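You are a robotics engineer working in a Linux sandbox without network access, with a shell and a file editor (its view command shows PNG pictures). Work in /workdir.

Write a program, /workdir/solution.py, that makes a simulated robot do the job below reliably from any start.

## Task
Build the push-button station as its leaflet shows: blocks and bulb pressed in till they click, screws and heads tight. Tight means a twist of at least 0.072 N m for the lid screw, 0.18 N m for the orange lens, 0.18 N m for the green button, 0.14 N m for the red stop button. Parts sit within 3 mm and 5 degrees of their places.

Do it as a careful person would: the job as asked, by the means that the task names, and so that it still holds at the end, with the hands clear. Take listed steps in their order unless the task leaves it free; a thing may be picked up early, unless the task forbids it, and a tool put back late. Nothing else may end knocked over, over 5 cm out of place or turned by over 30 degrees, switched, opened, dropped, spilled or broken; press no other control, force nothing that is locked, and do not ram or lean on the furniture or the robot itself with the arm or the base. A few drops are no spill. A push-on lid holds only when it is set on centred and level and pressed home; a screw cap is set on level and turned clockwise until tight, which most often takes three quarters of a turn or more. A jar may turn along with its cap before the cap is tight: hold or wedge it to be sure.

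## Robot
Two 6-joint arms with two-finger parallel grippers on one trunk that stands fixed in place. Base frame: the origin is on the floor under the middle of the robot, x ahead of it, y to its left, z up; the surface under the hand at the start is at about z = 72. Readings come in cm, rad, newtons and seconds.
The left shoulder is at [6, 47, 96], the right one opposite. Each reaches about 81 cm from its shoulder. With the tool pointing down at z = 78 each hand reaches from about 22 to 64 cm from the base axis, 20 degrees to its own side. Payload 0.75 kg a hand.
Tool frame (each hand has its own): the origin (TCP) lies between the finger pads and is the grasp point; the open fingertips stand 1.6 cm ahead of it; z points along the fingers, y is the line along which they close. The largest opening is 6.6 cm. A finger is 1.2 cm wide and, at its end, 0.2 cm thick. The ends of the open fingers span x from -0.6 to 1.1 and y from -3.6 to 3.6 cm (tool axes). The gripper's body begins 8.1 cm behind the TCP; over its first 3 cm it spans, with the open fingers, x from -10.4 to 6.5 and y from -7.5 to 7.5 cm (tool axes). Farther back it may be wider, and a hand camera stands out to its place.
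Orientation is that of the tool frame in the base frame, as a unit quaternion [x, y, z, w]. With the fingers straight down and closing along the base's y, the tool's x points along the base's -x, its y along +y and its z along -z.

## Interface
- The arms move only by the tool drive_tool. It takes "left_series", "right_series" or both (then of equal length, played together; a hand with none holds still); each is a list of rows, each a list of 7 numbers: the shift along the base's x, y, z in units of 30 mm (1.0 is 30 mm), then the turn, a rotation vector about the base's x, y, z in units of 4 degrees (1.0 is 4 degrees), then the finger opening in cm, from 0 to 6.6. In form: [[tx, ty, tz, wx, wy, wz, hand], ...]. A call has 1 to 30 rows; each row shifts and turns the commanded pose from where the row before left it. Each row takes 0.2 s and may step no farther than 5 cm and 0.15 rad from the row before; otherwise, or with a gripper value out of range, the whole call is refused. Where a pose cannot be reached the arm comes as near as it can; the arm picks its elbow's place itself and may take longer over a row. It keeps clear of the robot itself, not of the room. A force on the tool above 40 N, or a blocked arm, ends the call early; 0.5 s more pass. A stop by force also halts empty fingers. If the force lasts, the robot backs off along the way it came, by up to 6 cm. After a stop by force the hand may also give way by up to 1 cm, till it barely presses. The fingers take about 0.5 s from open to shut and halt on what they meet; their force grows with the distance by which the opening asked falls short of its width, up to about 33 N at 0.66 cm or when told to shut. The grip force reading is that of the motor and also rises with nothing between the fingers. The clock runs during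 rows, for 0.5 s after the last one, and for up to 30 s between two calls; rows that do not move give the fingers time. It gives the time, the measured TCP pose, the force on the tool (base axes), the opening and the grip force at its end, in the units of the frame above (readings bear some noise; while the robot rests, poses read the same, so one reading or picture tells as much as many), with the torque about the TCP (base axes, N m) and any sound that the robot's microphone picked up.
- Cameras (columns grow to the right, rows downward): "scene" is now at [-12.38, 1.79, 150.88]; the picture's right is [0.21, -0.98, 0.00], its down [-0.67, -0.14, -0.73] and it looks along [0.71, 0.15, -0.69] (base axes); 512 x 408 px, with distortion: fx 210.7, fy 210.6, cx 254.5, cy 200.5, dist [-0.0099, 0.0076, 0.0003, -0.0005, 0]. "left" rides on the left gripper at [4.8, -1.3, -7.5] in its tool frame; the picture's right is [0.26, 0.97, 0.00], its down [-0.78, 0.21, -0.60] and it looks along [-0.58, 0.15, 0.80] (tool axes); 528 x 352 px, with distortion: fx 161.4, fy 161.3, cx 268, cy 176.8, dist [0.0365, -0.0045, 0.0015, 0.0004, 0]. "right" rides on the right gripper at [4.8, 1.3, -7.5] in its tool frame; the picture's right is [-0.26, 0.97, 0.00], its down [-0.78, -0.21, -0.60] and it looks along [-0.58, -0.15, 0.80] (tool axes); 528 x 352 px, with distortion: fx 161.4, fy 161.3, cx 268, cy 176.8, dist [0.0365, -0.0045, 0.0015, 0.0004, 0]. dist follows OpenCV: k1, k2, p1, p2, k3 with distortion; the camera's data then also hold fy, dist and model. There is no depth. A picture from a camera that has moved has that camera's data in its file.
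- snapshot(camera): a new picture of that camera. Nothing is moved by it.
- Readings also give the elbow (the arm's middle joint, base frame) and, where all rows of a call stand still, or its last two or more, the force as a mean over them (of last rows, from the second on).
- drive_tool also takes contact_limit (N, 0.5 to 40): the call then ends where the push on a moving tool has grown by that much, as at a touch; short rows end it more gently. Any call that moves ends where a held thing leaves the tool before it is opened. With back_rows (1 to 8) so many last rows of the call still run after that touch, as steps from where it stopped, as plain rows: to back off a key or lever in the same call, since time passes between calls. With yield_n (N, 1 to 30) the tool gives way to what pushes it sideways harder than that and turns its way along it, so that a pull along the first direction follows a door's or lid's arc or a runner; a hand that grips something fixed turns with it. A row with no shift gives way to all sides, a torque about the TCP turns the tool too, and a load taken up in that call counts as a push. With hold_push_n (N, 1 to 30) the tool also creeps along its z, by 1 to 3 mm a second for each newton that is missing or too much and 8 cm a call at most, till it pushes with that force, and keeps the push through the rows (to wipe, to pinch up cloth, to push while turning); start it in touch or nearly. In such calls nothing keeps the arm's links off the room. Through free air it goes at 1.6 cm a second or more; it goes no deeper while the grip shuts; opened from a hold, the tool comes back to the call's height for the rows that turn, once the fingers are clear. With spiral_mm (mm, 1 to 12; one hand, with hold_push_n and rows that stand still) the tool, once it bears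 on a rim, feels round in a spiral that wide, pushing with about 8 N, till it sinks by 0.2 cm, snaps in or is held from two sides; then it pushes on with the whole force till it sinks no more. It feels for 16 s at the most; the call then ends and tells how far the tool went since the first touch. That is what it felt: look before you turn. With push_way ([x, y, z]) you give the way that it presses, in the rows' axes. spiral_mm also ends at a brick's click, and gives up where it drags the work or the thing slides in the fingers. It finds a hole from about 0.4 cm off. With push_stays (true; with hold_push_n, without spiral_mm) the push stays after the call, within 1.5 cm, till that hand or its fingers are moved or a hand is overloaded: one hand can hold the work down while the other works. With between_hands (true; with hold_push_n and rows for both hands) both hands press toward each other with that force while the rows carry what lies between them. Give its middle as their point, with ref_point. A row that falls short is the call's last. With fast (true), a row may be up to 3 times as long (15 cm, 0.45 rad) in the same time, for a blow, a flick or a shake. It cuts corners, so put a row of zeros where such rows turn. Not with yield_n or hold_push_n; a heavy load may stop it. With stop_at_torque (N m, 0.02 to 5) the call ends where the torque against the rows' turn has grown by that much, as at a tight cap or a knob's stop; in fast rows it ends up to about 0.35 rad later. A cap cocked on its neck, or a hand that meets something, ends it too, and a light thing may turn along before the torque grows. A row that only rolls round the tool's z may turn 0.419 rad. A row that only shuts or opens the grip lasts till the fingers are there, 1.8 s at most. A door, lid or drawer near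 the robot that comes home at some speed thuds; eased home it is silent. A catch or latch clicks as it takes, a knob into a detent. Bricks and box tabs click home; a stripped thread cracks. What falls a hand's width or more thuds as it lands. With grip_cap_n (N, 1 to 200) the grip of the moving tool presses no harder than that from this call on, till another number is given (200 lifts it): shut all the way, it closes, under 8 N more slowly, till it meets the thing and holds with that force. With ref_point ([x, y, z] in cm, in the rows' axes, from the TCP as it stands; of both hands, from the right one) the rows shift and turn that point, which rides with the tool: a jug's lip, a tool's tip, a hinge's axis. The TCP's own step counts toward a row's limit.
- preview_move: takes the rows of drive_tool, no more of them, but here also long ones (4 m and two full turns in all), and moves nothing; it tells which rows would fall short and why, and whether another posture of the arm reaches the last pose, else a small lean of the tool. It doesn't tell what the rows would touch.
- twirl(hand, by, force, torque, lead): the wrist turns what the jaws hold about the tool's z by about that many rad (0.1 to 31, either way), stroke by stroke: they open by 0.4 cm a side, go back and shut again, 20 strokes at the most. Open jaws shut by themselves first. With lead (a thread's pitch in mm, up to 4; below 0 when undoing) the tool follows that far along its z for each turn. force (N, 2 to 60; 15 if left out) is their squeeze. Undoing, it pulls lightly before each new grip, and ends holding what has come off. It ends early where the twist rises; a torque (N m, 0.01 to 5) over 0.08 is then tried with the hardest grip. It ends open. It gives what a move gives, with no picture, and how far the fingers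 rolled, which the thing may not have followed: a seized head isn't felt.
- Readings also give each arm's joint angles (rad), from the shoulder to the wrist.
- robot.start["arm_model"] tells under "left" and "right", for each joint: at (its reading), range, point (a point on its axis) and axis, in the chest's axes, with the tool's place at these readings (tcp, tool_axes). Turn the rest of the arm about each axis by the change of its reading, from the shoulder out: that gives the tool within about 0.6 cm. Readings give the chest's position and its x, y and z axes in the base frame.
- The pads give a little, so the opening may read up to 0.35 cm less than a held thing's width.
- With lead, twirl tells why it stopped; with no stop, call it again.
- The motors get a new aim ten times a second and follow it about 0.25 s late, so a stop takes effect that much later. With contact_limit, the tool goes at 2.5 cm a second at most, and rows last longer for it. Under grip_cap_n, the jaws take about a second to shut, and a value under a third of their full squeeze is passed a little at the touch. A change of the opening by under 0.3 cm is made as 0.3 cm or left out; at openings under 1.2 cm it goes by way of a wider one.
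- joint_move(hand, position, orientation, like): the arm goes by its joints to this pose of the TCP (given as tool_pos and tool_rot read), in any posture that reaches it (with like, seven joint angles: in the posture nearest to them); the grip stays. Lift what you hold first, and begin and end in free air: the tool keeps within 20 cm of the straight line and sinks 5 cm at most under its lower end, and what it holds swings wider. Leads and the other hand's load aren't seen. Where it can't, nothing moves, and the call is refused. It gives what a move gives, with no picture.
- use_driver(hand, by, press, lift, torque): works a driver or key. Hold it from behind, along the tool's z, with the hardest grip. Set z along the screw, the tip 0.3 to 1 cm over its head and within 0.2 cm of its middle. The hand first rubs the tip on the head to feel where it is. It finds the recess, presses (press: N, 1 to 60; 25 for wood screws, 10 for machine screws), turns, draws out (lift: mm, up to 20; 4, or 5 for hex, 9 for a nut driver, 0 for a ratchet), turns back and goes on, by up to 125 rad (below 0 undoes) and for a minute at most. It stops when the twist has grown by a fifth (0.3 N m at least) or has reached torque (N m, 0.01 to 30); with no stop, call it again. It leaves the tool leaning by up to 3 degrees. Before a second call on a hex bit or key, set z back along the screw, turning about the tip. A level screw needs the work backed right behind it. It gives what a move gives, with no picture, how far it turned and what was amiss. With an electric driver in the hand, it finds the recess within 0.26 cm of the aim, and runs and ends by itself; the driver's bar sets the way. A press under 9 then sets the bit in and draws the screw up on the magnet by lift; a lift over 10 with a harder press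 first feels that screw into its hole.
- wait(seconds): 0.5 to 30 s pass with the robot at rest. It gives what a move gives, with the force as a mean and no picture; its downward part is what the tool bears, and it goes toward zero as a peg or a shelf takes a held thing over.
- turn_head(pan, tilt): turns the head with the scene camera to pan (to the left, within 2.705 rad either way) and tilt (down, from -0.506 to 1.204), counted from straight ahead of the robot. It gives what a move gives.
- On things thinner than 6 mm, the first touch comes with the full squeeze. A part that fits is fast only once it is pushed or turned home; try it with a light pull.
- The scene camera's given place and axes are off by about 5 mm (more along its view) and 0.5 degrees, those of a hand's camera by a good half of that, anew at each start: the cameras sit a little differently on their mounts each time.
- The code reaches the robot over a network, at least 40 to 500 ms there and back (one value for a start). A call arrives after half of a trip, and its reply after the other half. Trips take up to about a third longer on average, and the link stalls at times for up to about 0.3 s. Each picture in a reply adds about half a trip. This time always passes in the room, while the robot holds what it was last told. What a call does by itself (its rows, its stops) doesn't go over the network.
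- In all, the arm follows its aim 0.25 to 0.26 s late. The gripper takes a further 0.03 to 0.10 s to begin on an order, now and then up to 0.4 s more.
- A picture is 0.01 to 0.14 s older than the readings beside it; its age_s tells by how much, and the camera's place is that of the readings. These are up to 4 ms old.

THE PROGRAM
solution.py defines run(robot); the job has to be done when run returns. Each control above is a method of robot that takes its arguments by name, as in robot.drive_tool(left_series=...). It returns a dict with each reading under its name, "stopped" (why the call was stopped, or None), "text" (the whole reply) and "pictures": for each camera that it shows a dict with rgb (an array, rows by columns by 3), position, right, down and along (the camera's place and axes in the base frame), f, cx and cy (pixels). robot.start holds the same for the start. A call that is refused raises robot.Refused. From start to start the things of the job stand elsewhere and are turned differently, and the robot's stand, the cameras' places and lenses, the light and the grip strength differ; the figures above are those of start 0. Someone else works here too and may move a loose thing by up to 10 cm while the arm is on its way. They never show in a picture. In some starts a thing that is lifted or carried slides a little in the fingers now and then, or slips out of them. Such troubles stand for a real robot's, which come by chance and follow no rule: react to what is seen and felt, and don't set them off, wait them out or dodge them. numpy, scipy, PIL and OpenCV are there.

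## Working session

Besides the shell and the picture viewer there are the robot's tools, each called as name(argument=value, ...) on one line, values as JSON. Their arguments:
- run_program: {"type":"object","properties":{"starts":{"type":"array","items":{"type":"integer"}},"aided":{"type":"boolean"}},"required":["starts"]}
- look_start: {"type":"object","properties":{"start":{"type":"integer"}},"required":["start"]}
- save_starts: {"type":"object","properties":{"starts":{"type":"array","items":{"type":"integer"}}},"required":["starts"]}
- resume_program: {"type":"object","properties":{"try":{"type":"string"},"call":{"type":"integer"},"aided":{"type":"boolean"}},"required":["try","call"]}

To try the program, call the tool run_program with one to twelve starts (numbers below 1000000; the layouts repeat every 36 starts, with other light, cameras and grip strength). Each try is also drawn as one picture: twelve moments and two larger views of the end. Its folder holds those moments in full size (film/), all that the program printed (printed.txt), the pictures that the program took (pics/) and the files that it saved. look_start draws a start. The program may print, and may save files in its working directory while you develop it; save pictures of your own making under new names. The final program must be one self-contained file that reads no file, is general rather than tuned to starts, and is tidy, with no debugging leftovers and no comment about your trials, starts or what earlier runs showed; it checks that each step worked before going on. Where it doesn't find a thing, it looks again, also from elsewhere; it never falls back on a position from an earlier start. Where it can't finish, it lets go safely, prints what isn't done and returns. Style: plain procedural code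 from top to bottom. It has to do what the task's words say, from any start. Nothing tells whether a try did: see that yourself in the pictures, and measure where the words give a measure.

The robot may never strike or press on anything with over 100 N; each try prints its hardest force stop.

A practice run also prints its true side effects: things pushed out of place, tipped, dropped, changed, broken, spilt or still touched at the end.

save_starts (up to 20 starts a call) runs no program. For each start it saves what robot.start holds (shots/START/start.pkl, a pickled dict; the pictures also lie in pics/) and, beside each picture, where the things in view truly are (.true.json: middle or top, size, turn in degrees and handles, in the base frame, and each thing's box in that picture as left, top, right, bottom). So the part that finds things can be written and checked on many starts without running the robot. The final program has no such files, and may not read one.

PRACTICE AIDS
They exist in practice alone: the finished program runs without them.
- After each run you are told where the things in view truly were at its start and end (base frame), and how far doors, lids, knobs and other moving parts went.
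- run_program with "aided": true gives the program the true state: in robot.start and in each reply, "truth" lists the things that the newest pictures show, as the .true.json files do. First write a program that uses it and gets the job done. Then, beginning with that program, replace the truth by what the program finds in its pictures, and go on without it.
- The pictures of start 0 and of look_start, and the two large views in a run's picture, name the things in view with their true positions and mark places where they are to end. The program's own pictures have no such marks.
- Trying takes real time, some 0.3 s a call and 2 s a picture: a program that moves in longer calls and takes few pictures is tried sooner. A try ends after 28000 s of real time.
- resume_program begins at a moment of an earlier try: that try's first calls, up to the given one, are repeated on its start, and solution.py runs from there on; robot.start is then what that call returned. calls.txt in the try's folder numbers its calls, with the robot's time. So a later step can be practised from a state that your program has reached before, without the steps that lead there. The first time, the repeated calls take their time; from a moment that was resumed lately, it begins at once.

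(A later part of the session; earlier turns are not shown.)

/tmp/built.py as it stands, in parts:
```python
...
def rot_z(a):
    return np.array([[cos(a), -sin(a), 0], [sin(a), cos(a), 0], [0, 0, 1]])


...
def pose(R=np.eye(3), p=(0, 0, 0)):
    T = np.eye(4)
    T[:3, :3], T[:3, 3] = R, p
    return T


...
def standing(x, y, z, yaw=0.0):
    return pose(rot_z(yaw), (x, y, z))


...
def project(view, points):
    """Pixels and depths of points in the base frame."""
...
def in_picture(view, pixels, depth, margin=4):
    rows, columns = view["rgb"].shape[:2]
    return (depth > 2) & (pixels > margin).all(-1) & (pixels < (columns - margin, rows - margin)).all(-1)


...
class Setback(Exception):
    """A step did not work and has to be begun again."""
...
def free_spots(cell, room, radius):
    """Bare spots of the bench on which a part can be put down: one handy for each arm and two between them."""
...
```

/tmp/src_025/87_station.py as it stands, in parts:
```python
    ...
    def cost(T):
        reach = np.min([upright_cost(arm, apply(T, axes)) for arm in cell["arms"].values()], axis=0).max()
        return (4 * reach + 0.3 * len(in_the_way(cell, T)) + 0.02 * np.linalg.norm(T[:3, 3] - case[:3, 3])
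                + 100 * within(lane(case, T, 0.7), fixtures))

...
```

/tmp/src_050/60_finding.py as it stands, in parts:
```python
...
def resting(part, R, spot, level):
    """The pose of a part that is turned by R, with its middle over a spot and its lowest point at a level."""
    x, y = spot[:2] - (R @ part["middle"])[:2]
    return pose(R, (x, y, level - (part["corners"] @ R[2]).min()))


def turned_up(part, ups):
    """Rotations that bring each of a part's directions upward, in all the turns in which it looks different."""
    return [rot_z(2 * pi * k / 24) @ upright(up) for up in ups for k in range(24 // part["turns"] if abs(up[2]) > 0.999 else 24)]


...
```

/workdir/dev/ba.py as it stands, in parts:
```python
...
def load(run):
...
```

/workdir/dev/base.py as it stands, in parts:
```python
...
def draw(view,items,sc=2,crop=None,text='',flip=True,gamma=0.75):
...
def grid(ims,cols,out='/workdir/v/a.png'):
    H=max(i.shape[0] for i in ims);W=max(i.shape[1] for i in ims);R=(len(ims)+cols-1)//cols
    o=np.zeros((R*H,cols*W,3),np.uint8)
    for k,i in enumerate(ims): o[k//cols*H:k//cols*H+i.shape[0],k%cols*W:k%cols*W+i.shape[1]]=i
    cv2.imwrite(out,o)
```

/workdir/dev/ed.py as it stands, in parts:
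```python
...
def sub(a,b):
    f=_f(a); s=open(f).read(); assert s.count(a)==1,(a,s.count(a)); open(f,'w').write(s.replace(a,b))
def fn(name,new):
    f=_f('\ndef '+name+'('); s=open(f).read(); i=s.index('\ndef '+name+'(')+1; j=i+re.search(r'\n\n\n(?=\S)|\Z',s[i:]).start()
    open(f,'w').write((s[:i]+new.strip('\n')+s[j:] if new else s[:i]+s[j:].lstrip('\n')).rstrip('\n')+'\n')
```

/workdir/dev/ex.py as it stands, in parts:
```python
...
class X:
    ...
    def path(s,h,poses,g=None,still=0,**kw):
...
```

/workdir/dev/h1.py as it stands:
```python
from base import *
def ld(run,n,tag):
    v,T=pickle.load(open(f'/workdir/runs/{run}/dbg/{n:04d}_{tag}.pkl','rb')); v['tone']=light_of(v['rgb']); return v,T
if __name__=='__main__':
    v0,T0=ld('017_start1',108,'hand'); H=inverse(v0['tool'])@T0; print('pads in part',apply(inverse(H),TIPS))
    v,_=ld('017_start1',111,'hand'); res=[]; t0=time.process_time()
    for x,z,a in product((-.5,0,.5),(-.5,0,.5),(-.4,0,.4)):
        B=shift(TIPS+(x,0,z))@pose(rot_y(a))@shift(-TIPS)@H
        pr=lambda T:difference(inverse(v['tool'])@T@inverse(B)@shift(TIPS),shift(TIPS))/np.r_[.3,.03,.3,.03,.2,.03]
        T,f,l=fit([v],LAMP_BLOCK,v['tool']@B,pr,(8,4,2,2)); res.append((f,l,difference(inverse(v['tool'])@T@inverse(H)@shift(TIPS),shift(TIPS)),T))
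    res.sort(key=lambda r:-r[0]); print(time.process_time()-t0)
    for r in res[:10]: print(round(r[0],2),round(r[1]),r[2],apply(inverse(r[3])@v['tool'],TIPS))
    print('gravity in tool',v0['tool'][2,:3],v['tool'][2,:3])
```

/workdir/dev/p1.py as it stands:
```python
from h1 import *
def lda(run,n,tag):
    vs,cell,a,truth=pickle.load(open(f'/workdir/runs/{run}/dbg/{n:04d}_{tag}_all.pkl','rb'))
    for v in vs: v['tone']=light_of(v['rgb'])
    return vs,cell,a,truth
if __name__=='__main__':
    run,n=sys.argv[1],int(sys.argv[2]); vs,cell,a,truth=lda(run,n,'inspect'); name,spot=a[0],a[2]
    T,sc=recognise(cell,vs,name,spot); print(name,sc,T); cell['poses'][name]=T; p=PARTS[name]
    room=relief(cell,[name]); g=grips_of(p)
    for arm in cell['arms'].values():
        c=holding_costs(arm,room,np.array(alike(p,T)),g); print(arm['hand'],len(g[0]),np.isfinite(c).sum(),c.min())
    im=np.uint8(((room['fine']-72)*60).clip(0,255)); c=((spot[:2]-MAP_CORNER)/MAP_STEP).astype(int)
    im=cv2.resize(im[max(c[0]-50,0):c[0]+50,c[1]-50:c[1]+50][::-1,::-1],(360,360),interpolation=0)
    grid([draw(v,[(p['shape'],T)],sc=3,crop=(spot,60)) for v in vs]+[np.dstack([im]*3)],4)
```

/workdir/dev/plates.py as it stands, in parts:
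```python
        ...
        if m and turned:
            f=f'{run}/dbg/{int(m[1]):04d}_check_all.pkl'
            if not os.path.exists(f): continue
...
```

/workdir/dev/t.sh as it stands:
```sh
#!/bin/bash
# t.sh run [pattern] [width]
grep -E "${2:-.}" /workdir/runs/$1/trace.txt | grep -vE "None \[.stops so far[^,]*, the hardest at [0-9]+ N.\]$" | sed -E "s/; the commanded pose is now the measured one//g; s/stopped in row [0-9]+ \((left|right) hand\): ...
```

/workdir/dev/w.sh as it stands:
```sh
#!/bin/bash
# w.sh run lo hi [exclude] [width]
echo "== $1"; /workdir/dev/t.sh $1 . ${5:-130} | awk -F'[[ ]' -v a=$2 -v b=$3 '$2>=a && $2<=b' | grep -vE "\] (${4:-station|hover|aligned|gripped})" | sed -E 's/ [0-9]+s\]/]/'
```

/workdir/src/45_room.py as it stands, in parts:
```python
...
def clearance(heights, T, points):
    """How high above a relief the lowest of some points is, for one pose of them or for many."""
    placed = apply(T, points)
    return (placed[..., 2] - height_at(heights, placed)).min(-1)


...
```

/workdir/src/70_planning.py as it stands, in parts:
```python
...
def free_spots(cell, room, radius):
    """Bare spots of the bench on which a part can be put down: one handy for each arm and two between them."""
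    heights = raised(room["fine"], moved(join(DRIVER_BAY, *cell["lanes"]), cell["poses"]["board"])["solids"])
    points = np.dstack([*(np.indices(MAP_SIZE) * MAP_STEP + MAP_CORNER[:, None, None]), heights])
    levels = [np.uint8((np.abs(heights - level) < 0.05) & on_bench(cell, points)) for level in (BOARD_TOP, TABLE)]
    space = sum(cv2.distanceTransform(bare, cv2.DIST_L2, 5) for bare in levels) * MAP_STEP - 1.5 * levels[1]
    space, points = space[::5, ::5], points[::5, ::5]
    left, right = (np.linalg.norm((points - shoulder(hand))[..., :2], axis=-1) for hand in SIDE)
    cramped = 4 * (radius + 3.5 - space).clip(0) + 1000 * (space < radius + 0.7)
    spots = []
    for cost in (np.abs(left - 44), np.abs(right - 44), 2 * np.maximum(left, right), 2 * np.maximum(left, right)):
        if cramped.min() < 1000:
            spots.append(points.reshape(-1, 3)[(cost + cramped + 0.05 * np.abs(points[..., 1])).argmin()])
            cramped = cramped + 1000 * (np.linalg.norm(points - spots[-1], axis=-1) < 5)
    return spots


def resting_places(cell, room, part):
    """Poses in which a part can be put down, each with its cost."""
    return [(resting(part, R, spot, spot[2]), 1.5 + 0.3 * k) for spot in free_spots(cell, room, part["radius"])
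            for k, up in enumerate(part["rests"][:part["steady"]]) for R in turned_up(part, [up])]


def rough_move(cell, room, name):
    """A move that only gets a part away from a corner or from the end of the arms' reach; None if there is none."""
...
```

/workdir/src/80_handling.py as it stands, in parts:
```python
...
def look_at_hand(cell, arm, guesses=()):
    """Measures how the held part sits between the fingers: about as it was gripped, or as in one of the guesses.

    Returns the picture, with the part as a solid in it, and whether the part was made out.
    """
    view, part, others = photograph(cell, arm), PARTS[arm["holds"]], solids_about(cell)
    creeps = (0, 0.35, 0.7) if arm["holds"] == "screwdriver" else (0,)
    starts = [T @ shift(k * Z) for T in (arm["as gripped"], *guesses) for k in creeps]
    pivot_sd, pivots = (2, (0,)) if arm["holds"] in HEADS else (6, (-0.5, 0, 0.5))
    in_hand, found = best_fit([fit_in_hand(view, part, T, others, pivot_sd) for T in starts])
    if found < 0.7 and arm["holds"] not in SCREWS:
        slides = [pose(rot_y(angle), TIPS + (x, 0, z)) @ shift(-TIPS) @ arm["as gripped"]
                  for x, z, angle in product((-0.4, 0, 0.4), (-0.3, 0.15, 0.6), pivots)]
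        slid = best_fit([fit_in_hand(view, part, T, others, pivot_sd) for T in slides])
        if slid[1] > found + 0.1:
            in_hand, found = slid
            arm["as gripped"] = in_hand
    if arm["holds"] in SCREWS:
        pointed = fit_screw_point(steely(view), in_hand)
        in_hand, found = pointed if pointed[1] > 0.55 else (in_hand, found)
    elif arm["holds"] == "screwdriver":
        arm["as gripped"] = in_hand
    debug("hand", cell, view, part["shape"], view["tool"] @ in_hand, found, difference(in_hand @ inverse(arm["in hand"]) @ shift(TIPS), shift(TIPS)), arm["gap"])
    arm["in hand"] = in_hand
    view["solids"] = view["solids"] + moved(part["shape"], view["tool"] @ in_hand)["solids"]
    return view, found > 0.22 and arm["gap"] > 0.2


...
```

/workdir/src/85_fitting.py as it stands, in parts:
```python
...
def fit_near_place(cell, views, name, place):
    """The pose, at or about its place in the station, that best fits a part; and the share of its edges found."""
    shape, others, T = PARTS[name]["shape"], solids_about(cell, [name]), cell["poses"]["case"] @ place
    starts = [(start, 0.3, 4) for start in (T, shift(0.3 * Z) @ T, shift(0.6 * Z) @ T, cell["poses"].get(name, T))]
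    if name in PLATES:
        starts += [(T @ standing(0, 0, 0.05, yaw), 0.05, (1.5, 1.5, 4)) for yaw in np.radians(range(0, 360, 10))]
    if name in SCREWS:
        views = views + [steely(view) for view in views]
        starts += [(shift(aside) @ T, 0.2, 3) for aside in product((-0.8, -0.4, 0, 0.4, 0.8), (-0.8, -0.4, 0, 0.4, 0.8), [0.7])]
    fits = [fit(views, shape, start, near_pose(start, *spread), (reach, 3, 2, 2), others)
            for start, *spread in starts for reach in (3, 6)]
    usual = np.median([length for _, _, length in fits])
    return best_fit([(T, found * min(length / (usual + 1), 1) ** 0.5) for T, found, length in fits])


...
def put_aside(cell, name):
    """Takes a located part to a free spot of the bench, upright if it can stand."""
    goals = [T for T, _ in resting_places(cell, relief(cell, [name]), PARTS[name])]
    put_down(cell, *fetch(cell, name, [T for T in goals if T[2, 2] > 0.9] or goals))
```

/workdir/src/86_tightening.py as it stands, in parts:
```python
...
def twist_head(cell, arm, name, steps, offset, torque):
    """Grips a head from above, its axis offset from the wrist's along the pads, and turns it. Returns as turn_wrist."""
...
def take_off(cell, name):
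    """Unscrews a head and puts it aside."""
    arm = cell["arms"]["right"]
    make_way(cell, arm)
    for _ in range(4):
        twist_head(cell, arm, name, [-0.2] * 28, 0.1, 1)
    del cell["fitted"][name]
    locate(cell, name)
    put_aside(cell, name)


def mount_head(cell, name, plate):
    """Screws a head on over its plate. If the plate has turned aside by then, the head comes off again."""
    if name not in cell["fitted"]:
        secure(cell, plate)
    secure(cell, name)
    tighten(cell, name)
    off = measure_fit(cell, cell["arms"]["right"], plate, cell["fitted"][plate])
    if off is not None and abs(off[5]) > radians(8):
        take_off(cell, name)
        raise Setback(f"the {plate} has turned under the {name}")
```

```bash
cd /workdir; dev/w.sh 057_start85 385 446 "station|hover" 150; cd dev; cat > k2.py <<'E'
from base import *
ims=[]
for n in sys.argv[2:]:
    f=glob.glob(f'/workdir/runs/{sys.argv[1]}/dbg/{int(n):04d}_*.pkl'); f=[x for x in f if not x.endswith('_all.pkl')]
    f=[x for x in f if 'station' not in x][0]
    v,T=pickle.load(open(f,'rb')); im=cv2.resize(v['rgb'][...,::-1].copy(),None,fx=1.4,fy=1.4); cv2.putText(im,os.path.basename(f),(4,14),0,0.5,(0,255,255),1); ims.append(im)
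grid(ims,2)
E
python k2.py 057_start85 446 502 516 527
```

```text
== 057_start85
[386] check bulb .722 [.001 .02 .028 -.04 -.028 .002]
[386] CHECKPOINT fit the lid cpu 28 real 670
[395] inspect lid .731 [35.285 5.436 74.768]
[395] PLAN lid left True 2.18 [.28 .195 -.94] [.342 . -.94]
[405] grip 2.07 2.18 [-.032 .128 .012 -.014 -.008 .]
[407] hand .8 [-.015 .001 -.024 -.015 .006 .001] 2.07
[410] hand .825 [.002 .002 -.001 . -.001 .] 2.07
[412] hand .824 [-.001 -.001 .001 . -.001 -.] 2.07
[418] aligned lid 0 [-.007 -.072 .683 -.002 -.004 -.004]
[420] lower -.009 [.136 -.126 .399 -.003 -.009 -.007] [-2.7 -.2 4.]
[424] hand .814 [.084 .007 .225 .004 -.012 -.024] 2.07
[426] hand .822 [.001 . -.001 . -.002 -.] 2.05
[430] aligned lid 1 [-.018 .021 .827 -.005 -.003 .001]
[432] lower -.219 [.176 -.059 .609 -.008 -.011 -.004] [.3 .2 2.]
[433] it sank and bears again, or is held from two sides ['the left tool went since the first touch: [-.08, .04, -.58]'
[433] felt [.068 -.036 .019 -.006 -.008 -.001] [-.53 .56 2.13]
[434] hand .809 [-.004 .002 -.004 -. .012 -.001] 2.05
[434] settled lid [.02 -.061 -.028 .002 -.003 .001] [-.53 .56 2.13]
[446] check lid .811 [.23 -.003 .197 . .074 .003]
```

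View /workdir/v/a.png

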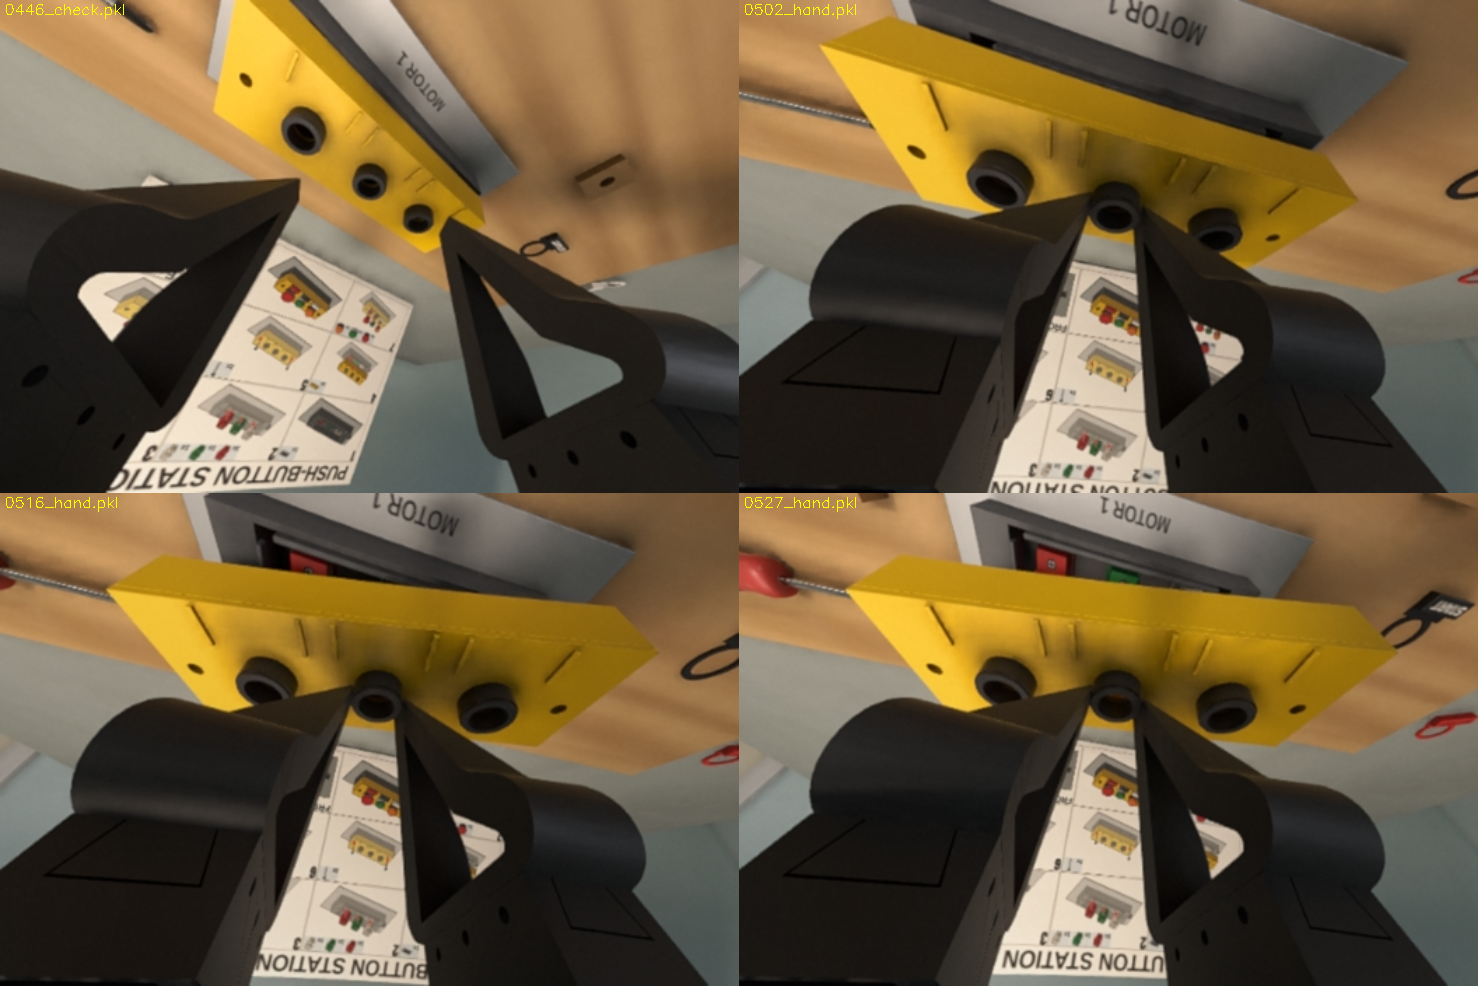

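```bash
cd /workdir; cp -r src /tmp/src_057; cd dev; python - <<'E'
from ed import *
sub('''                  for x, z, angle in product((-0.4, 0, 0.4), (-0.3, 0.15, 0.6), pivots)]
''','''                  for x, z, angle in product((-0.4, 0, 0.4), (-0.3, 0.15, 0.6), pivots)]
        if arm["holds"] == "lid":
            slides += [arm["as gripped"] @ pose(rot_z(angle)) for angle in np.linspace(-0.8, 0.8, 32)]
''')
sub("1000 * (space < radius + 0.7)","1000 * (space < min(radius + 0.7, 0.8 * space.max()))")
fn('resting_places','''
def resting_places(cell, room, part):
    """Poses in which a part can be put down, each with its cost."""
    places = [(resting(part, R, spot, spot[2]), 1.5 + 0.3 * k) for spot in free_spots(cell, room, part["radius"])
              for k, up in enumerate(part["rests"][:part["steady"]]) for R in turned_up(part, [up])]
    return [(T, toll + 20 * (clearance(room["fine"], T, part["shape"]["edges"][:, :3]) < -0.2)) for T, toll in places]
''')
sub('''        starts += [(T @ standing(0, 0, 0.05, yaw), 0.05, (1.5, 1.5, 4)) for yaw in np.radians(range(0, 360, 10))]
''','''        slips = [(0, yaw) for yaw in np.radians(range(0, 360, 10))] + [(y, 0) for y in (-0.4, -0.2, 0.2, 0.4)]
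        starts += [(T @ standing(0, y, 0.05, yaw), 0.05, (1.5, 1.5, 4)) for y, yaw in slips]
''')
sub('''        twist_head(cell, arm, name, [-0.2] * 28, 0.1, 1)
''','''        if twist_head(cell, arm, name, [-0.2] * 28, 0.1, 0.45) < np.inf:
            raise Setback(f"the {name} has seized")
''')
sub('''If the plate has turned aside by then''','''If the plate has slipped aside by then''')
sub('''    if off is not None and abs(off[5]) > radians(8):
        take_off(cell, name)
        raise Setback(f"the {plate} has turned under the {name}")''','''    if off is not None and (abs(off[5]) > radians(8) or abs(off[1] + np.cross(off[3:], (-2.33, 0, 0.84))[1]) > 0.2):
        take_off(cell, name)
        raise Setback(f"the {plate} has slipped under the {name}")''')
E
cat ../src/45_room.py | sed -n 1,79p; cat ../src/60_finding.py
```

```text
# ---------------------------------------------------------------- what stands in the way
# A relief is a map of the highest thing over each spot of the bench.

MAP_CORNER, MAP_STEP, MAP_SIZE = np.array([10.0, -70.0]), 0.2, (450, 700)
BODY_POINTS = np.array([(x, y, -8.1) for x in np.linspace(-10.4, 6.5, 7) for y in np.linspace(-7.5, 7.5, 6)]
                       + list(product((-10.4, 6.5), (-7.5, 0, 7.5), [-11.1])) + list(product((-5, 5), (-4, 4), [-20])))

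RAIL_AND_CAMERAS = np.array([*product((-2.3, 2.3), np.linspace(-7.8, 7.8, 6), (-6.7, -11.1)),
                             *product(np.linspace(-10.6, 6.5, 7), (-2.5, 2.5), (-7.6, -11.1))])


def finger_points(gap):
    return np.array([(x, side * (gap / 2 + y), 1.6 - back)
                     for back in (0, 0.3, 0.6, 1, 1.5, 2.1, 2.8, 3.6, 4.6, 6.2) for side in (1, -1)
                     for x in np.linspace(-0.17 - 0.36 * back, 0.81 + 0.28 * back, 3)
                     for y in (0.1 * back, min(0.22 + 0.43 * back, 2.8))])


def solids_of(cell, name):
    shape, T = {"board": FIXTURES, "case": CASE, "leaflet": EASEL}.get(name) or PARTS[name]["shape"], cell["poses"][name]
    back = inverse(T)
    return [(apply(T, corners), planes @ back) for corners, planes in shape["solids"]]


def solids_about(cell, without=()):
    """The solids of the robot's deck and of everything that is known to stand on the bench."""
    return [solid for name in cell["poses"] if name not in without for solid in solids_of(cell, name)] + DECK["solids"]


def station_shape(cell):
    return join(CASE, *[moved(PARTS[name]["shape"], T) for name, T in cell["fitted"].items()])


def move_station(cell, T):
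    """Notes a new pose of the case, and with it of all that is fitted to it."""
    case = levelled(T, BOARD_TOP)
    cell["poses"].update({name: case @ place for name, place in cell["fitted"].items()}, case=case)


def raised(heights, solids):
    """A relief with some more solids on it."""
    added = np.full(MAP_SIZE, TABLE, np.float32)
    for corners, _ in sorted(solids, key=lambda solid: solid[0][:, 2].max()):
        outline = cv2.convexHull(((corners[:, 1::-1] - MAP_CORNER[::-1]) / MAP_STEP * 16).astype(np.int32))
        cv2.fillConvexPoly(added, outline, corners[:, 2].max(), shift=4)
    return np.maximum(heights, added)


def relief(cell, without=()):
    """The relief as it is ("fine") and with a margin ("wide")."""
    fine = raised(TABLE, solids_about(cell, without))
    return {"fine": fine, "wide": cv2.dilate(fine, cv2.getStructuringElement(cv2.MORPH_ELLIPSE, (17, 17)))}


def height_at(heights, points):
    cells = np.rint((points[..., :2] - MAP_CORNER) / MAP_STEP).astype(int)
    return heights[cells[..., 0].clip(0, MAP_SIZE[0] - 1), cells[..., 1].clip(0, MAP_SIZE[1] - 1)]


def clearance(heights, T, points):
    """How high above a relief the lowest of some points is, for one pose of them or for many."""
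    placed = apply(T, points)
    return (placed[..., 2] - height_at(heights, placed)).min(-1)


def travel(cell, arm, T, opening=None):
    """Takes the tool to T by its joints, lifting it and what it holds over all that lies on the way."""
    synchronise(cell, arm)
    start, end = arm["q"], readings_for(arm, T)
    path = np.linspace(start, end, int((np.abs(end - start) / (0.06, 0.06, 0.1, 0.14, 0.12, 0.14)).max()) + 2)
    cloud = [finger_points(arm["gap"]), BODY_POINTS] + ([] if opening is None else [finger_points(opening)])
    if arm["holds"]:
        cloud.append(apply(arm["in hand"], PARTS[arm["holds"]]["shape"]["edges"][::4, :3]))
    room, tools = relief(cell)["wide"], np.array([tool_pose(arm, q) for q in path])
    lifts = np.pad((1.5 - clearance(room, tools, np.vstack(cloud))).clip(0, 15), 1)
    lifts = np.max([lifts[:-2], lifts[1:-1], lifts[2:]], axis=0)
    lifts = np.minimum(np.maximum.accumulate(lifts), np.maximum.accumulate(lifts[::-1])[::-1])
    path[:, 1] -= lifts / np.linalg.norm((tools[:, :3, 3] - shoulder(arm["hand"]))[:, :2], axis=1)
    follow(cell, arm, [*path, end], opening)
# ---------------------------------------------------------------- finding loose parts
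# A colour is log(red / green), log(blue / green) and log(brightness), each taken against the board's wood
# in the same light; then the spread of these three.

COLOURS = {"wood": (0, 0, -0.05, 0.04, 0.06, 0.35), "mat": (-0.24, 0.3, -0.06, 0.05, 0.06, 0.13),
           "white": (-0.2, 0.31, 0.35, 0.05, 0.06, 0.2), "black": (-0.19, 0.3, -0.95, 0.07, 0.09, 0.3),
           "red": (0.85, 0.22, -0.8, 0.22, 0.1, 0.5), "green": (-0.9, -0.18, 0.1, 0.2, 0.15, 0.5),
           "orange": (0.36, -0.5, -0.2, 0.08, 0.3, 0.5), "yellow": (0, -0.85, 0.1, 0.05, 0.3, 0.5),
           "cream": (-0.13, -0.05, 0.15, 0.035, 0.06, 0.3)}
CONFUSED = [{"steel", "white"}, {"steel", "black"}, {"cream", "white"}, {"cream", "yellow"}, {"orange", "red"}]
PATCH, OUTLINE = 72, 44
POSSIBLE, LIKELY, SURE = 0.18, 0.28, 0.42


def on_bench(cell, points):
    local = apply(inverse(cell["poses"]["board"]), points)
    return (local[..., 0] > -19) & (local[..., 0] < 30) & (np.abs(local[..., 1] - 2) < 53)


def tints(cell, view):
    """For each colour, how likely each pixel of a view is to show it (0 to 255)."""
    if "tints" in view:
        return view["tints"]
    red, green, blue = np.log(cv2.GaussianBlur(view["rgb"].astype(np.float32), (0, 0), 0.6) + 10).transpose(2, 0, 1)
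    features = np.array([red - green, blue - green, green])
    coarse = features[:, 2::4, 2::4].copy()
    ground = on_level(view, np.indices(coarse.shape[1:]).reshape(2, -1).T[:, ::-1] * 4 + 2, BOARD_TOP)
    local = np.abs(apply(inverse(cell["poses"]["board"]), ground)).reshape(*coarse.shape[1:], 3)
    on_board = (local < (16.2, 36.7, 1)).all(-1)
    covered, on_case = (hidden(view["camera"][:3, 3], ground, solids, 0).reshape(on_board.shape)
                        for solids in (view["solids"] + solids_about(cell, [*PARTS, "case"]), solids_of(cell, "case")))
    bare = on_bench(cell, ground).reshape(on_board.shape) & ~covered & ~on_case
    coarse[:2, ~on_board] -= np.float32(COLOURS["mat"][:2])[:, None]
    cast = np.median(coarse[:2, bare | (bare.sum() < 100)], axis=1)[:, None, None]
    weight = np.float32(bare & (np.abs(coarse[:2] - cast).sum(0) < 0.15)) + 1e-4
    for _ in range(2):
        shade = cv2.GaussianBlur(coarse[2] * weight, (0, 0), 4) / cv2.GaussianBlur(weight, (0, 0), 4)
        weight /= 1 + ((coarse[2] - shade) / 0.12) ** 2
    features[:2] -= cast
    features[2] -= cv2.resize(shade, green.shape[::-1])
    odds = {}
    for colour, numbers in COLOURS.items():
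        mean, spread = np.float32(numbers).reshape(2, 3, 1, 1)
        odds[colour] = (1 + (((features - mean) / spread) ** 2).sum(0) / 6) ** -5 / np.sqrt(spread.prod())
    odds["mat"] *= cv2.resize(np.float32(1.01 - on_board), green.shape[::-1])
    total = sum(odds.values())
    odds["steel"] = odds["white"] + odds["black"]
    view["tints"] = {colour: np.uint8(255 * (1.5 * part / total - 0.3).clip(0, 1)) for colour, part in odds.items()}
    view["tints"]["open"] = cv2.resize(cv2.erode(np.uint8(255 * ~covered), None), green.shape[::-1])
    return view["tints"]


def clear_views(views, spot, others, count):
    """The nearest views that have a free sight of a spot."""
    probes = spot + 1.2 * np.array([X, -X, Y, -Y, 0.5 * Z])
    rated = []
    for view in views:
        eye = view["camera"][:3, 3]
        seen = (in_picture(view, *project(view, probes)) & ~hidden(eye, probes, view["solids"] + others)).mean()
        if seen > 0.5:
            rated.append((np.linalg.norm(eye - spot) / seen ** 2, view))
    return [view for _, view in sorted(rated, key=lambda entry: entry[0])[:count]]


def backdrop(cell, name):
    """The known solids in two lists: those that could be taken for a part by their colour, and the others."""
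    own, similar, distinct = PARTS[name]["colour"], list(DECK["solids"]), []
    for other in cell["poses"].keys() - {name}:
        for k, solid in enumerate(solids_of(cell, other)):
            colour = own
            if other in PARTS:
                colour = PARTS[other]["colour"] if PARTS[other]["paint"][k][1] else "steel"
            elif other == "case":
                colour = "black" if k else "white"
            (similar if colour == own or {colour, own} in CONFUSED else distinct).append(solid)
    return similar, distinct


def telling(cell, view, part, points, solids, margin):
    """At which points a part would stand out in a view against its backdrop, and at which against the bare bench."""
    eye = view["camera"][:3, 3]
    ground = eye + (points - eye) * ((BOARD_TOP + 0.02 + margin - eye[2]) / np.minimum(points[:, 2:] - eye[2], -0.1))
    similar, distinct = (first_hit(eye, ground, group, -margin) for group in (view["solids"] + solids[0], solids[1]))
    gap = np.linalg.norm(points - eye, axis=1) - distinct * np.linalg.norm(ground - eye, axis=1)
    clear = on_bench(cell, ground) & (similar >= distinct) & ((distinct == 1) | (gap < 0.7 * part["radius"]))
    return clear, clear & (distinct == 1)


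def patch_of(cell, view, part, spot, solids):
    """The part's colours in a view, on a square that faces the camera around a spot."""
    eye = view["camera"][:3, 3]
    along = unit(spot - eye)
    right = unit(np.cross(view["camera"][:3, 1], along))
    axes, step = np.array([right, np.cross(along, right), along]), part["radius"] / 17
    points = spot + (np.indices((PATCH, PATCH)).reshape(2, -1).T[:, ::-1] - PATCH / 2) * step @ axes[:2]
    pixels, depth = project(view, points.reshape(PATCH, PATCH, 3))
    known, bare = (mask.reshape(PATCH, PATCH) & in_picture(view, pixels, depth, 1)
                   for mask in telling(cell, view, part, points, solids, 0))
    own, grey = (sample(tints(cell, view)[colour], pixels) * mask / np.float32(255)
                 for colour, mask in ((part["colour"], known), ("steel", bare)))
    layers = np.dstack([np.maximum(own, 0.35 * grey), np.maximum(grey, 0.35 * own), known - own])
    return {"eye": eye, "axes": axes, "spot": spot, "scale": np.linalg.norm(spot - eye) / step, "layers": layers,
            "coloured": own.sum()}


def in_patch(patch, points):
    local = (points - patch["eye"]) @ patch["axes"].T
    return local[..., :2] / local[..., 2:] * patch["scale"]


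def silhouettes(patch, part, poses):
    """For each pose, where a patch would show the part's colour, and where its other materials."""
    drawn = np.zeros((len(poses), OUTLINE, OUTLINE, 2), np.float32)
    placed = [apply(poses, corners) for corners, _ in part["paint"]]
    polygons = [np.int32((0.97 * in_patch(patch, corners) + OUTLINE / 2) * 16) for corners in placed]
    for k, order in enumerate(np.argsort([-corners.mean(1) @ patch["axes"][2] for corners in placed], axis=0).T):
        for j in order:
            cv2.fillConvexPoly(drawn[k], cv2.convexHull(polygons[j][k]), (1, 0) if part["paint"][j][1] else (0, 1), shift=4)
    return drawn


def overlap(patches, part, poses, shifts):
    """How well the part's outline covers its colours (0 to 1), at each pose moved by each shift."""
    common, either = 0, 30
    for patch in patches:
        corners = np.rint(in_patch(patch, patch["spot"] + shifts) + (PATCH - OUTLINE) / 2).clip(0, PATCH - OUTLINE)
        windows = np.array([patch["layers"][y:y + OUTLINE, x:x + OUTLINE] for x, y in corners.astype(int)])
        drawn = silhouettes(patch, part, poses)
        common += np.tensordot(drawn, windows[..., :2], ((1, 2, 3),) * 2)
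        either += np.tensordot(drawn[..., 0] + drawn[..., 1], windows[..., 2], ((1, 2),) * 2) + patch["coloured"]
    return common / either


def upright(up):
    """The least rotation that turns a direction upward."""
    return rot(unit(np.cross(up, Z) + 1e-9 * Y) * acos(np.clip(up[2], -1, 1)))


def resting(part, R, spot, level):
    """The pose of a part that is turned by R, with its middle over a spot and its lowest point at a level."""
    x, y = spot[:2] - (R @ part["middle"])[:2]
    return pose(R, (x, y, level - (part["corners"] @ R[2]).min()))


def turned_up(part, ups):
    """Rotations that bring each of a part's directions upward, in all the turns in which it looks different."""
    return [rot_z(2 * pi * k / 24) @ upright(up) for up in ups for k in range(24 // part["turns"] if abs(up[2]) > 0.999 else 24)]


def ways_to_lie(cell, part, spot):
    """Poses in which a part may lie near a spot: on the board, on the mat or across the step between them."""
    board = cell["poses"]["board"]
    local = apply(inverse(board), spot)[:2]
    beyond = np.abs(local) - (16.5, 37)
    edge = np.cross(Z, board[:3, beyond.argmax()]) * np.sign(local[beyond.argmax()])
    grounds = [(0, BOARD_TOP)] * int(beyond.max() < 1.5) + [(0, TABLE)] * int(beyond.max() > 0)
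    grounds += [(radians(14), TABLE), (radians(28), TABLE)] * int(-1 < beyond.max() < 3)
    return [resting(part, rot(tilt * edge) @ R, spot, level) for tilt, level in grounds for R in turned_up(part, part["rests"])]


def ways_to_lodge(part, heights, spot, effort):
    """Poses in which a part may have lodged on what stands at a spot or, with more effort, lean on what stands beside it."""
    ground = height_at(heights, spot + np.c_[circle(0, 0, 1, 12), np.zeros(12)] * [[[0.5]], [[min(part["radius"], 3)]]])
    if ground[0].max() < BOARD_TOP + 0.3 and (effort == 1 or np.ptp(ground) < 0.3):
        return []
    ups = unit([up for up in product(range(-effort, effort + 1), repeat=3)
                if np.gcd.reduce(up) == 1 and (part["turns"] < ROUND or up[0] >= 0 == up[1])])
    poses = np.array([resting(part, R, spot, BOARD_TOP) for R in turned_up(part, ups)])
    poses[:, 2, 3] -= clearance(heights, poses, part["shape"]["edges"][::3, :3])
    return list(poses)


def screw_hole(cell, name, spot):
    """The hole of the screws' holder that lies at a spot, if the part is a screw."""
    holes = apply(cell["poses"]["board"], SCREW_HOLES)
    return next((hole for hole in holes if name in SCREWS and np.linalg.norm((hole - spot)[:2]) < 1), None)


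def in_sight(views, part, T, others):
    """1 if most of a part at T would be seen in one of the views, less if it would be hidden or inside other things."""
    points = apply(T, part["shape"]["edges"][::5, :3])
    return min(1.3 * max(1 - hidden(view["camera"][:3, 3], points, others, 0.2).mean() for view in views), 1)


def steel_darkened(cell, view):
    """A view in which steel stands out against wood of the same brightness."""
    steel = cv2.GaussianBlur(tints(cell, view)["steel"].astype(np.float32) / 255, (0, 0), 0.8)
    return {**view, "tone": view["tone"] * (1 - 0.7 * steel[..., None])}


def recognise(cell, views, name, spot, effort=1):
    """The pose near a spot that best fits a part, and its score (0 to 1). With more effort, more poses are tried."""
    part, others, hole = PARTS[name], solids_about(cell, [name]), screw_hole(cell, name, spot)
    views = clear_views(views, spot if hole is None else hole, others, 3)
    if not views:
        return None, 0
    if hole is not None:
        starts = [standing(*hole[:2] + aside, BOARD_TOP) for aside in product((-0.4, 0, 0.4), repeat=2)]
        return best_fit([fit(views, SCREW, T, near_pose(T, (0.2, 0.2, 0.05), 0.5), (5, 3, 2), others) for T in starts])[:2]
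    solids, heights = backdrop(cell, name), relief(cell, [name])["fine"]
    patches, hollows = [patch_of(cell, view, part, spot, solids) for view in views], cv2.erode(heights, np.ones((7, 7)))
    if name in SCREWS:
        views = [steel_darkened(cell, view) for view in views]

    def refined(T):
        level = (part["rests"] @ T[2, :3]).max() > 0.999
        for height_sd, tilt_sd, belief in [(0.04, 0.3, 1)] * int(level) + [(0.3, 8, 0.88 if level else 0.95)]:
            prior = near_pose(T, (*[0.2 + part["radius"] / 20] * 2, height_sd), (tilt_sd, tilt_sd, 8))
            T, found, _ = fit(views, part["shape"], T, prior, (int(3 + part["radius"]), 4, 2, 2), others)
            belief *= in_sight(views, part, T, others) * (0.85 if name in PLATES and T[2, 2] < 0 else 1)
            belief *= np.clip(1.35 + clearance(hollows, T, part["corners"]), 0.75, 1)
            yield T, belief * overlap(patches, part, T[None], np.zeros((1, 3)))[0, 0] ** 0.6 * found

    lodged = ways_to_lodge(part, heights, spot, effort)
    poses = ways_to_lie(cell, part, spot) + lodged + [T for other, T in cell["poses"].items() if other == name and lodged]
    shifts = np.array(list(product(range(-7, 8), range(-7, 8), range(-4 * effort * bool(lodged), 1, 4)))) * part["radius"] / 10
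    scores = overlap(patches, part, np.array(poses), shifts)
    starts = []
    for k in np.argsort(-scores.max(1))[:60 * effort ** 3]:
        fresh = all(np.linalg.norm(difference(poses[k], other)[3:]) > 0.4 for other in starts)
        if fresh and len(starts) < (10 if lodged else 4) * effort ** 2 and scores[k].max() > max(0.25, scores.max() - 0.1 * effort):
            starts.append(shift(shifts[scores[k].argmax()]) @ poses[k])
    starts += [T @ shift(k * part["radius"] / 12 * Z) for T in starts[:effort - 1] for k in (-2, -1, 1, 2)]
    return best_fit([(None, 0)] + [result for T in starts for result in refined(T)])


def likely_spots(cell, views, name, count):
    """The spots of the bench at which the views agree most on a part's colour."""
    part, solids = PARTS[name], backdrop(cell, name)
    grid = np.stack(np.meshgrid(np.arange(-18.5, 29, 0.5), np.arange(-50, 55, 0.5), [0], indexing="ij"), -1)[:, :, 0]
    points = apply(cell["poses"]["board"], grid)
    heights = relief(cell, ["leaflet", *(PARTS.keys() - cell["fitted"].keys())])["fine"]
    points[..., 2] = cv2.blur(height_at(heights, points), (3, 3)) + part["lying height"]
    votes, weights = 0, 0.3
    for view in views:
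        pixels, depth = project(view, points)
        weight = (25 / np.linalg.norm(points - view["camera"][:3, 3], axis=-1).clip(22)) ** 3
        weight *= in_picture(view, pixels, depth) * sample(tints(cell, view)["open"], pixels) / 255
        vote = weight * sample(tints(cell, view)[part["colour"]], pixels) / 255
        vote[vote > 0.01] *= telling(cell, view, part, points[vote > 0.01], solids, 0.25)[0]
        votes, weights = votes + vote, weights + weight
    size = 0.6 * np.ptp(part["corners"][:, :2], axis=0).mean()
    agreement = cv2.GaussianBlur(votes / weights, (0, 0), size) - 1.5 * cv2.GaussianBlur(votes / weights, (0, 0), 2.5 * size)
    spots, high = [], BOARD_TOP + part["lying height"] + 1
    for _ in range(count):
        spots.append(points.reshape(-1, 3)[agreement.argmax()])
        agreement[np.linalg.norm((points - spots[-1])[..., :2], axis=-1) < max(3, size)] = -1
        if sum(spot[2] > high for spot in spots) == count // 2:
            agreement[points[..., 2] > high] = -1
    return spots


def note_part(cell, views, name, T):
    """Keeps the pose of a part. The lid's ends are alike but for its ribs."""
    if name == "lid":
        T = max((T, T @ pose(rot_z(pi))), key=lambda turned: edges_found(views, join(RIBS, {**LID, "edges": LID["edges"][:0]}), turned))
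    cell["poses"][name] = T


def search(cell, views):
    """Looks all over the views for the parts that are still loose. Keeps, as leads, other spots where each might be."""
    loose = [name for name in PARTS if name not in cell["fitted"] and name not in cell["done"]]
    for name in loose:
        cell["poses"].pop(name, None)
    for name in sorted(loose, key=lambda name: (name in PLATES, -PARTS[name]["radius"])):
        taken = [middle_of(cell, other) for other in loose if other in cell["poses"]]
        usual = [apply(cell["poses"]["board"], spot) for spot in USUAL_SPOTS.get(name, [])]
        finds = []
        for spot in usual + likely_spots(cell, views, name, 7):
            if all(np.linalg.norm((spot - other)[:2]) > 1.8 for other in taken) and all(find[1] < SURE for find in finds):
                finds.append((*recognise(cell, views, name, spot), spot))
        finds.sort(key=lambda find: -find[1])
        if finds and finds[0][1] > POSSIBLE:
            note_part(cell, views, name, finds[0][0])
            finds = [find for find in finds[1:] if find[1] > POSSIBLE]
        cell["leads"][name] = [spot for _, _, spot in finds[:3]]


def middle_of(cell, name):
    return apply(cell["poses"][name], PARTS[name]["middle"])


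def nearest_arm(cell, spot):
    return cell["arms"]["left" if spot[1] > 0 else "right"]


def inspect(cell, name, spot):
    """Takes a close look for a part at a spot. Returns its pose, the score and the pictures."""
    arm = nearest_arm(cell, spot)
    views = look_from(cell, arm, close_poses(cell, arm, spot, [name]))
    T, score = recognise(cell, views, name, spot)
    if score < SURE + 0.08:
        T, score = best_fit([(T, score), recognise(cell, views, name, spot, 2)])
    if name in SCREWS and np.linalg.norm((apply(cell["poses"]["case"], PARTS[name]["place"]) - spot)[:2]) < 2:
        in_lid = fit_near_place(cell, views, name, shift(PARTS[name]["place"]))
        T, score = in_lid if in_lid[1] > max(score, LIKELY) else (T, score)
    debug("inspect", cell, views[1], PARTS[name]["shape"], shift(spot) if T is None else T, name, score, spot, dump=views)
    return T, score, views


def locate(cell, name):
    """Measures where a loose part lies. If it is not where it was, the whole bench is searched anew."""
    for enough in (LIKELY, POSSIBLE):
        if enough == POSSIBLE:
            search(cell, survey(cell))
        best = (None, 0, [])
        for spot in ([middle_of(cell, name)] if name in cell["poses"] else []) + cell["leads"].pop(name, []):
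            if best[1] < SURE:
                best = best_fit([best, inspect(cell, name, spot)])
        if best[1] > enough:
            return note_part(cell, best[2], name, best[0])
    raise Setback(f"the {name} was not found")
```

```bash
cd /workdir; dev/t.sh 057_start89 "CHECKPOINT|inspect|SETBACK|survey|FAIL|search|lead" 150 | head -50
```

```text
[0 0s] CHECKPOINT fit the white lamp block cpu 0 real 0
[96 150s] survey .743
[105 175s] inspect white lamp block .447 [26.13 1.99 73.776]
[138 224s] inspect white lamp block .659 [40.306 18.748 73.792]
[182 285s] CHECKPOINT fit the green switch block cpu 22 real 290
[191 300s] inspect green switch block .585 [56.407 14.605 73.791]
[224 352s] inspect green switch block .723 [43.147 11.925 73.693]
[271 424s] CHECKPOINT fit the red switch block cpu 27 real 416
[280 440s] inspect red switch block .615 [59.097 4.51 73.379]
[314 495s] inspect red switch block .61 [39.824 18.964 73.809]
[363 580s] CHECKPOINT fit the bulb cpu 35 real 569
[372 596s] inspect bulb .047 [57.061 30.369 73.55]
[381 612s] inspect bulb 0 [50.061 30.445 73.55]
[390 630s] inspect bulb 0 [27.041 28.695 73.55]
[482 772s] survey .717
[491 791s] inspect bulb .069 [42.035 -17.513 73.763]
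[502 812s] inspect bulb 0 [27.066 30.157 73.55]
[511 827s] inspect bulb 0 [45.28 4.452 76.56]
[511 827s] SETBACK the bulb was not found
[605 973s] survey .725
[614 994s] inspect bulb .061 [25.855 16.197 73.55]
[625 1016s] inspect bulb 0 [41.986 -17.98 73.55]
[634 1032s] inspect bulb 0 [25.557 -11.302 73.599]
[634 1032s] SETBACK the bulb was not found
[729 1182s] survey .725
[738 1202s] inspect bulb 0 [56.51 30.346 73.55]
[749 1221s] inspect bulb 0 [41.998 -17.501 73.763]
[760 1240s] inspect bulb 0 [45.233 4.465 76.56]
[852 1383s] survey .721
[861 1402s] inspect bulb 0 [42.02 -17.503 73.763]
[870 1418s] inspect bulb 0 [26.643 -5.839 73.587]
[881 1440s] inspect bulb 0 [25.776 6.671 73.55]
[881 1440s] SETBACK the bulb was not found
[975 1588s] survey .717
[984 1609s] inspect bulb 0 [32.541 29.583 73.55]
[993 1626s] inspect bulb 0 [27.053 30.645 73.55]
[1004 1647s] inspect bulb 0 [25.584 -11.341 73.587]
[1096 1792s] survey .717
[1105 1811s] inspect bulb 0 [42.028 -18.017 73.55]
[1116 1831s] inspect bulb 0 [25.788 5.664 73.55]
[1125 1846s] inspect bulb 0 [45.276 4.449 76.56]
[1125 1846s] SETBACK the bulb was not found
[1219 1992s] survey .724
[1228 2013s] inspect bulb 0 [38.224 .022 73.55]
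[1239 2032s] inspect bulb .081 [41.528 -17.516 73.763]
[1248 2049s] inspect bulb 0 [25.596 -11.338 73.587]
[1340 2193s] survey .711
[1349 2212s] inspect bulb .079 [41.498 -17.495 73.763]
[1360 2232s] inspect bulb 0 [31.231 5.112 73.55]
[1369 2248s] inspect bulb 0 [25.727 4.669 73.55]
```

```bash
cd /workdir/dev; ls ../runs/057_start89/dbg/*_all.pkl | head -20 | xargs -n1 basename | paste -sd' '; cat > k3.py <<'E'
from p1 import *
for f in sorted(glob.glob('/workdir/runs/057_start89/dbg/*_all.pkl'))[:19]:
    t=pickle.load(open(f,'rb'))[3]; print(f[-22:],[t.get(n,{}).get('centre') for n in ('pilot bulb','station case','station lid')])
vs,cell,a,truth=lda('057_start89',482,'survey'); spot=np.array(truth['pilot bulb']['centre'])
ims=[draw(v,[],sc=4,crop=(spot,45)) for v in vs if in_picture(v,*project(v,spot[None]))[0]]
print(len(vs),len(ims)); grid(ims[:12],4)
E
python k3.py
```

```text
0096_survey_all.pkl 0105_inspect_all.pkl 0138_inspect_all.pkl 0182_check_all.pkl 0191_inspect_all.pkl 0224_inspect_all.pkl 0271_check_all.pkl 0280_inspect_all.pkl 0314_inspect_all.pkl 0363_check_all.pkl 0372_inspect_all.pkl 0381_inspect_all.pkl 0390_inspect_all.pkl 0482_survey_all.pkl 0491_inspect_all.pkl 0502_inspect_all.pkl 0511_inspect_all.pkl 0605_survey_all.pkl 0614_inspect_all.pkl 0625_inspect_all.pkl
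bg/0096_survey_all.pkl [[46.1, 8.6, 73.5], [45.3, -5.0, 74.8], [33.8, -5.0, 74.8]]
g/0105_inspect_all.pkl [[46.1, 8.6, 73.5], [45.3, -5.0, 74.8], [33.8, -5.0, 74.8]]
g/0138_inspect_all.pkl [[46.1, 8.6, 73.5], [45.3, -5.0, 74.8], [33.8, -5.0, 74.8]]
dbg/0182_check_all.pkl [[46.1, 8.6, 73.5], [45.3, -5.0, 74.8], [33.8, -5.0, 74.8]]
g/0191_inspect_all.pkl [[46.1, 8.6, 73.5], [45.3, -5.0, 74.8], [33.8, -5.0, 74.8]]
g/0224_inspect_all.pkl [[46.1, 8.6, 73.5], [45.3, -5.0, 74.8], [33.8, -5.0, 74.8]]
dbg/0271_check_all.pkl [[46.1, 8.6, 73.5], [45.3, -5.0, 74.8], [33.8, -5.0, 74.8]]
g/0280_inspect_all.pkl [[46.1, 8.6, 73.5], [45.3, -5.0, 74.8], [33.8, -5.0, 74.8]]
g/0314_inspect_all.pkl [[46.1, 8.6, 73.5], [45.3, -5.0, 74.8], [33.8, -5.0, 74.8]]
dbg/0363_check_all.pkl [[46.1, 8.6, 73.5], [45.3, -5.0, 74.8], [33.8, -5.0, 74.8]]
g/0372_inspect_all.pkl [[46.1, 8.6, 73.5], [45.3, -5.0, 74.8], [33.8, -5.0, 74.8]]
g/0381_inspect_all.pkl [[46.1, 8.6, 73.5], [45.3, -5.0, 74.8], [33.8, -5.0, 74.8]]
g/0390_inspect_all.pkl [[46.1, 8.6, 73.5], [45.3, -5.0, 74.8], [33.8, -5.0, 74.8]]
bg/0482_survey_all.pkl [[46.1, 8.6, 73.5], [45.3, -5.0, 74.8], [33.8, -5.0, 74.8]]
g/0491_inspect_all.pkl [[46.1, 8.6, 73.5], [45.3, -5.0, 74.8], [33.8, -5.0, 74.8]]
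g/0502_inspect_all.pkl [[46.1, 8.6, 73.5], [45.3, -5.0, 74.8], [33.8, -5.0, 74.8]]
g/0511_inspect_all.pkl [[46.1, 8.6, 73.5], [45.3, -5.0, 74.8], [33.8, -5.0, 74.8]]
bg/0605_survey_all.pkl [[46.1, 8.6, 73.5], [45.3, -5.0, 74.8], [33.8, -5.0, 74.8]]
g/0614_inspect_all.pkl [[46.1, 8.6, 73.5], [45.3, -5.0, 74.8], [33.8, -5.0, 74.8]]
28 16
```

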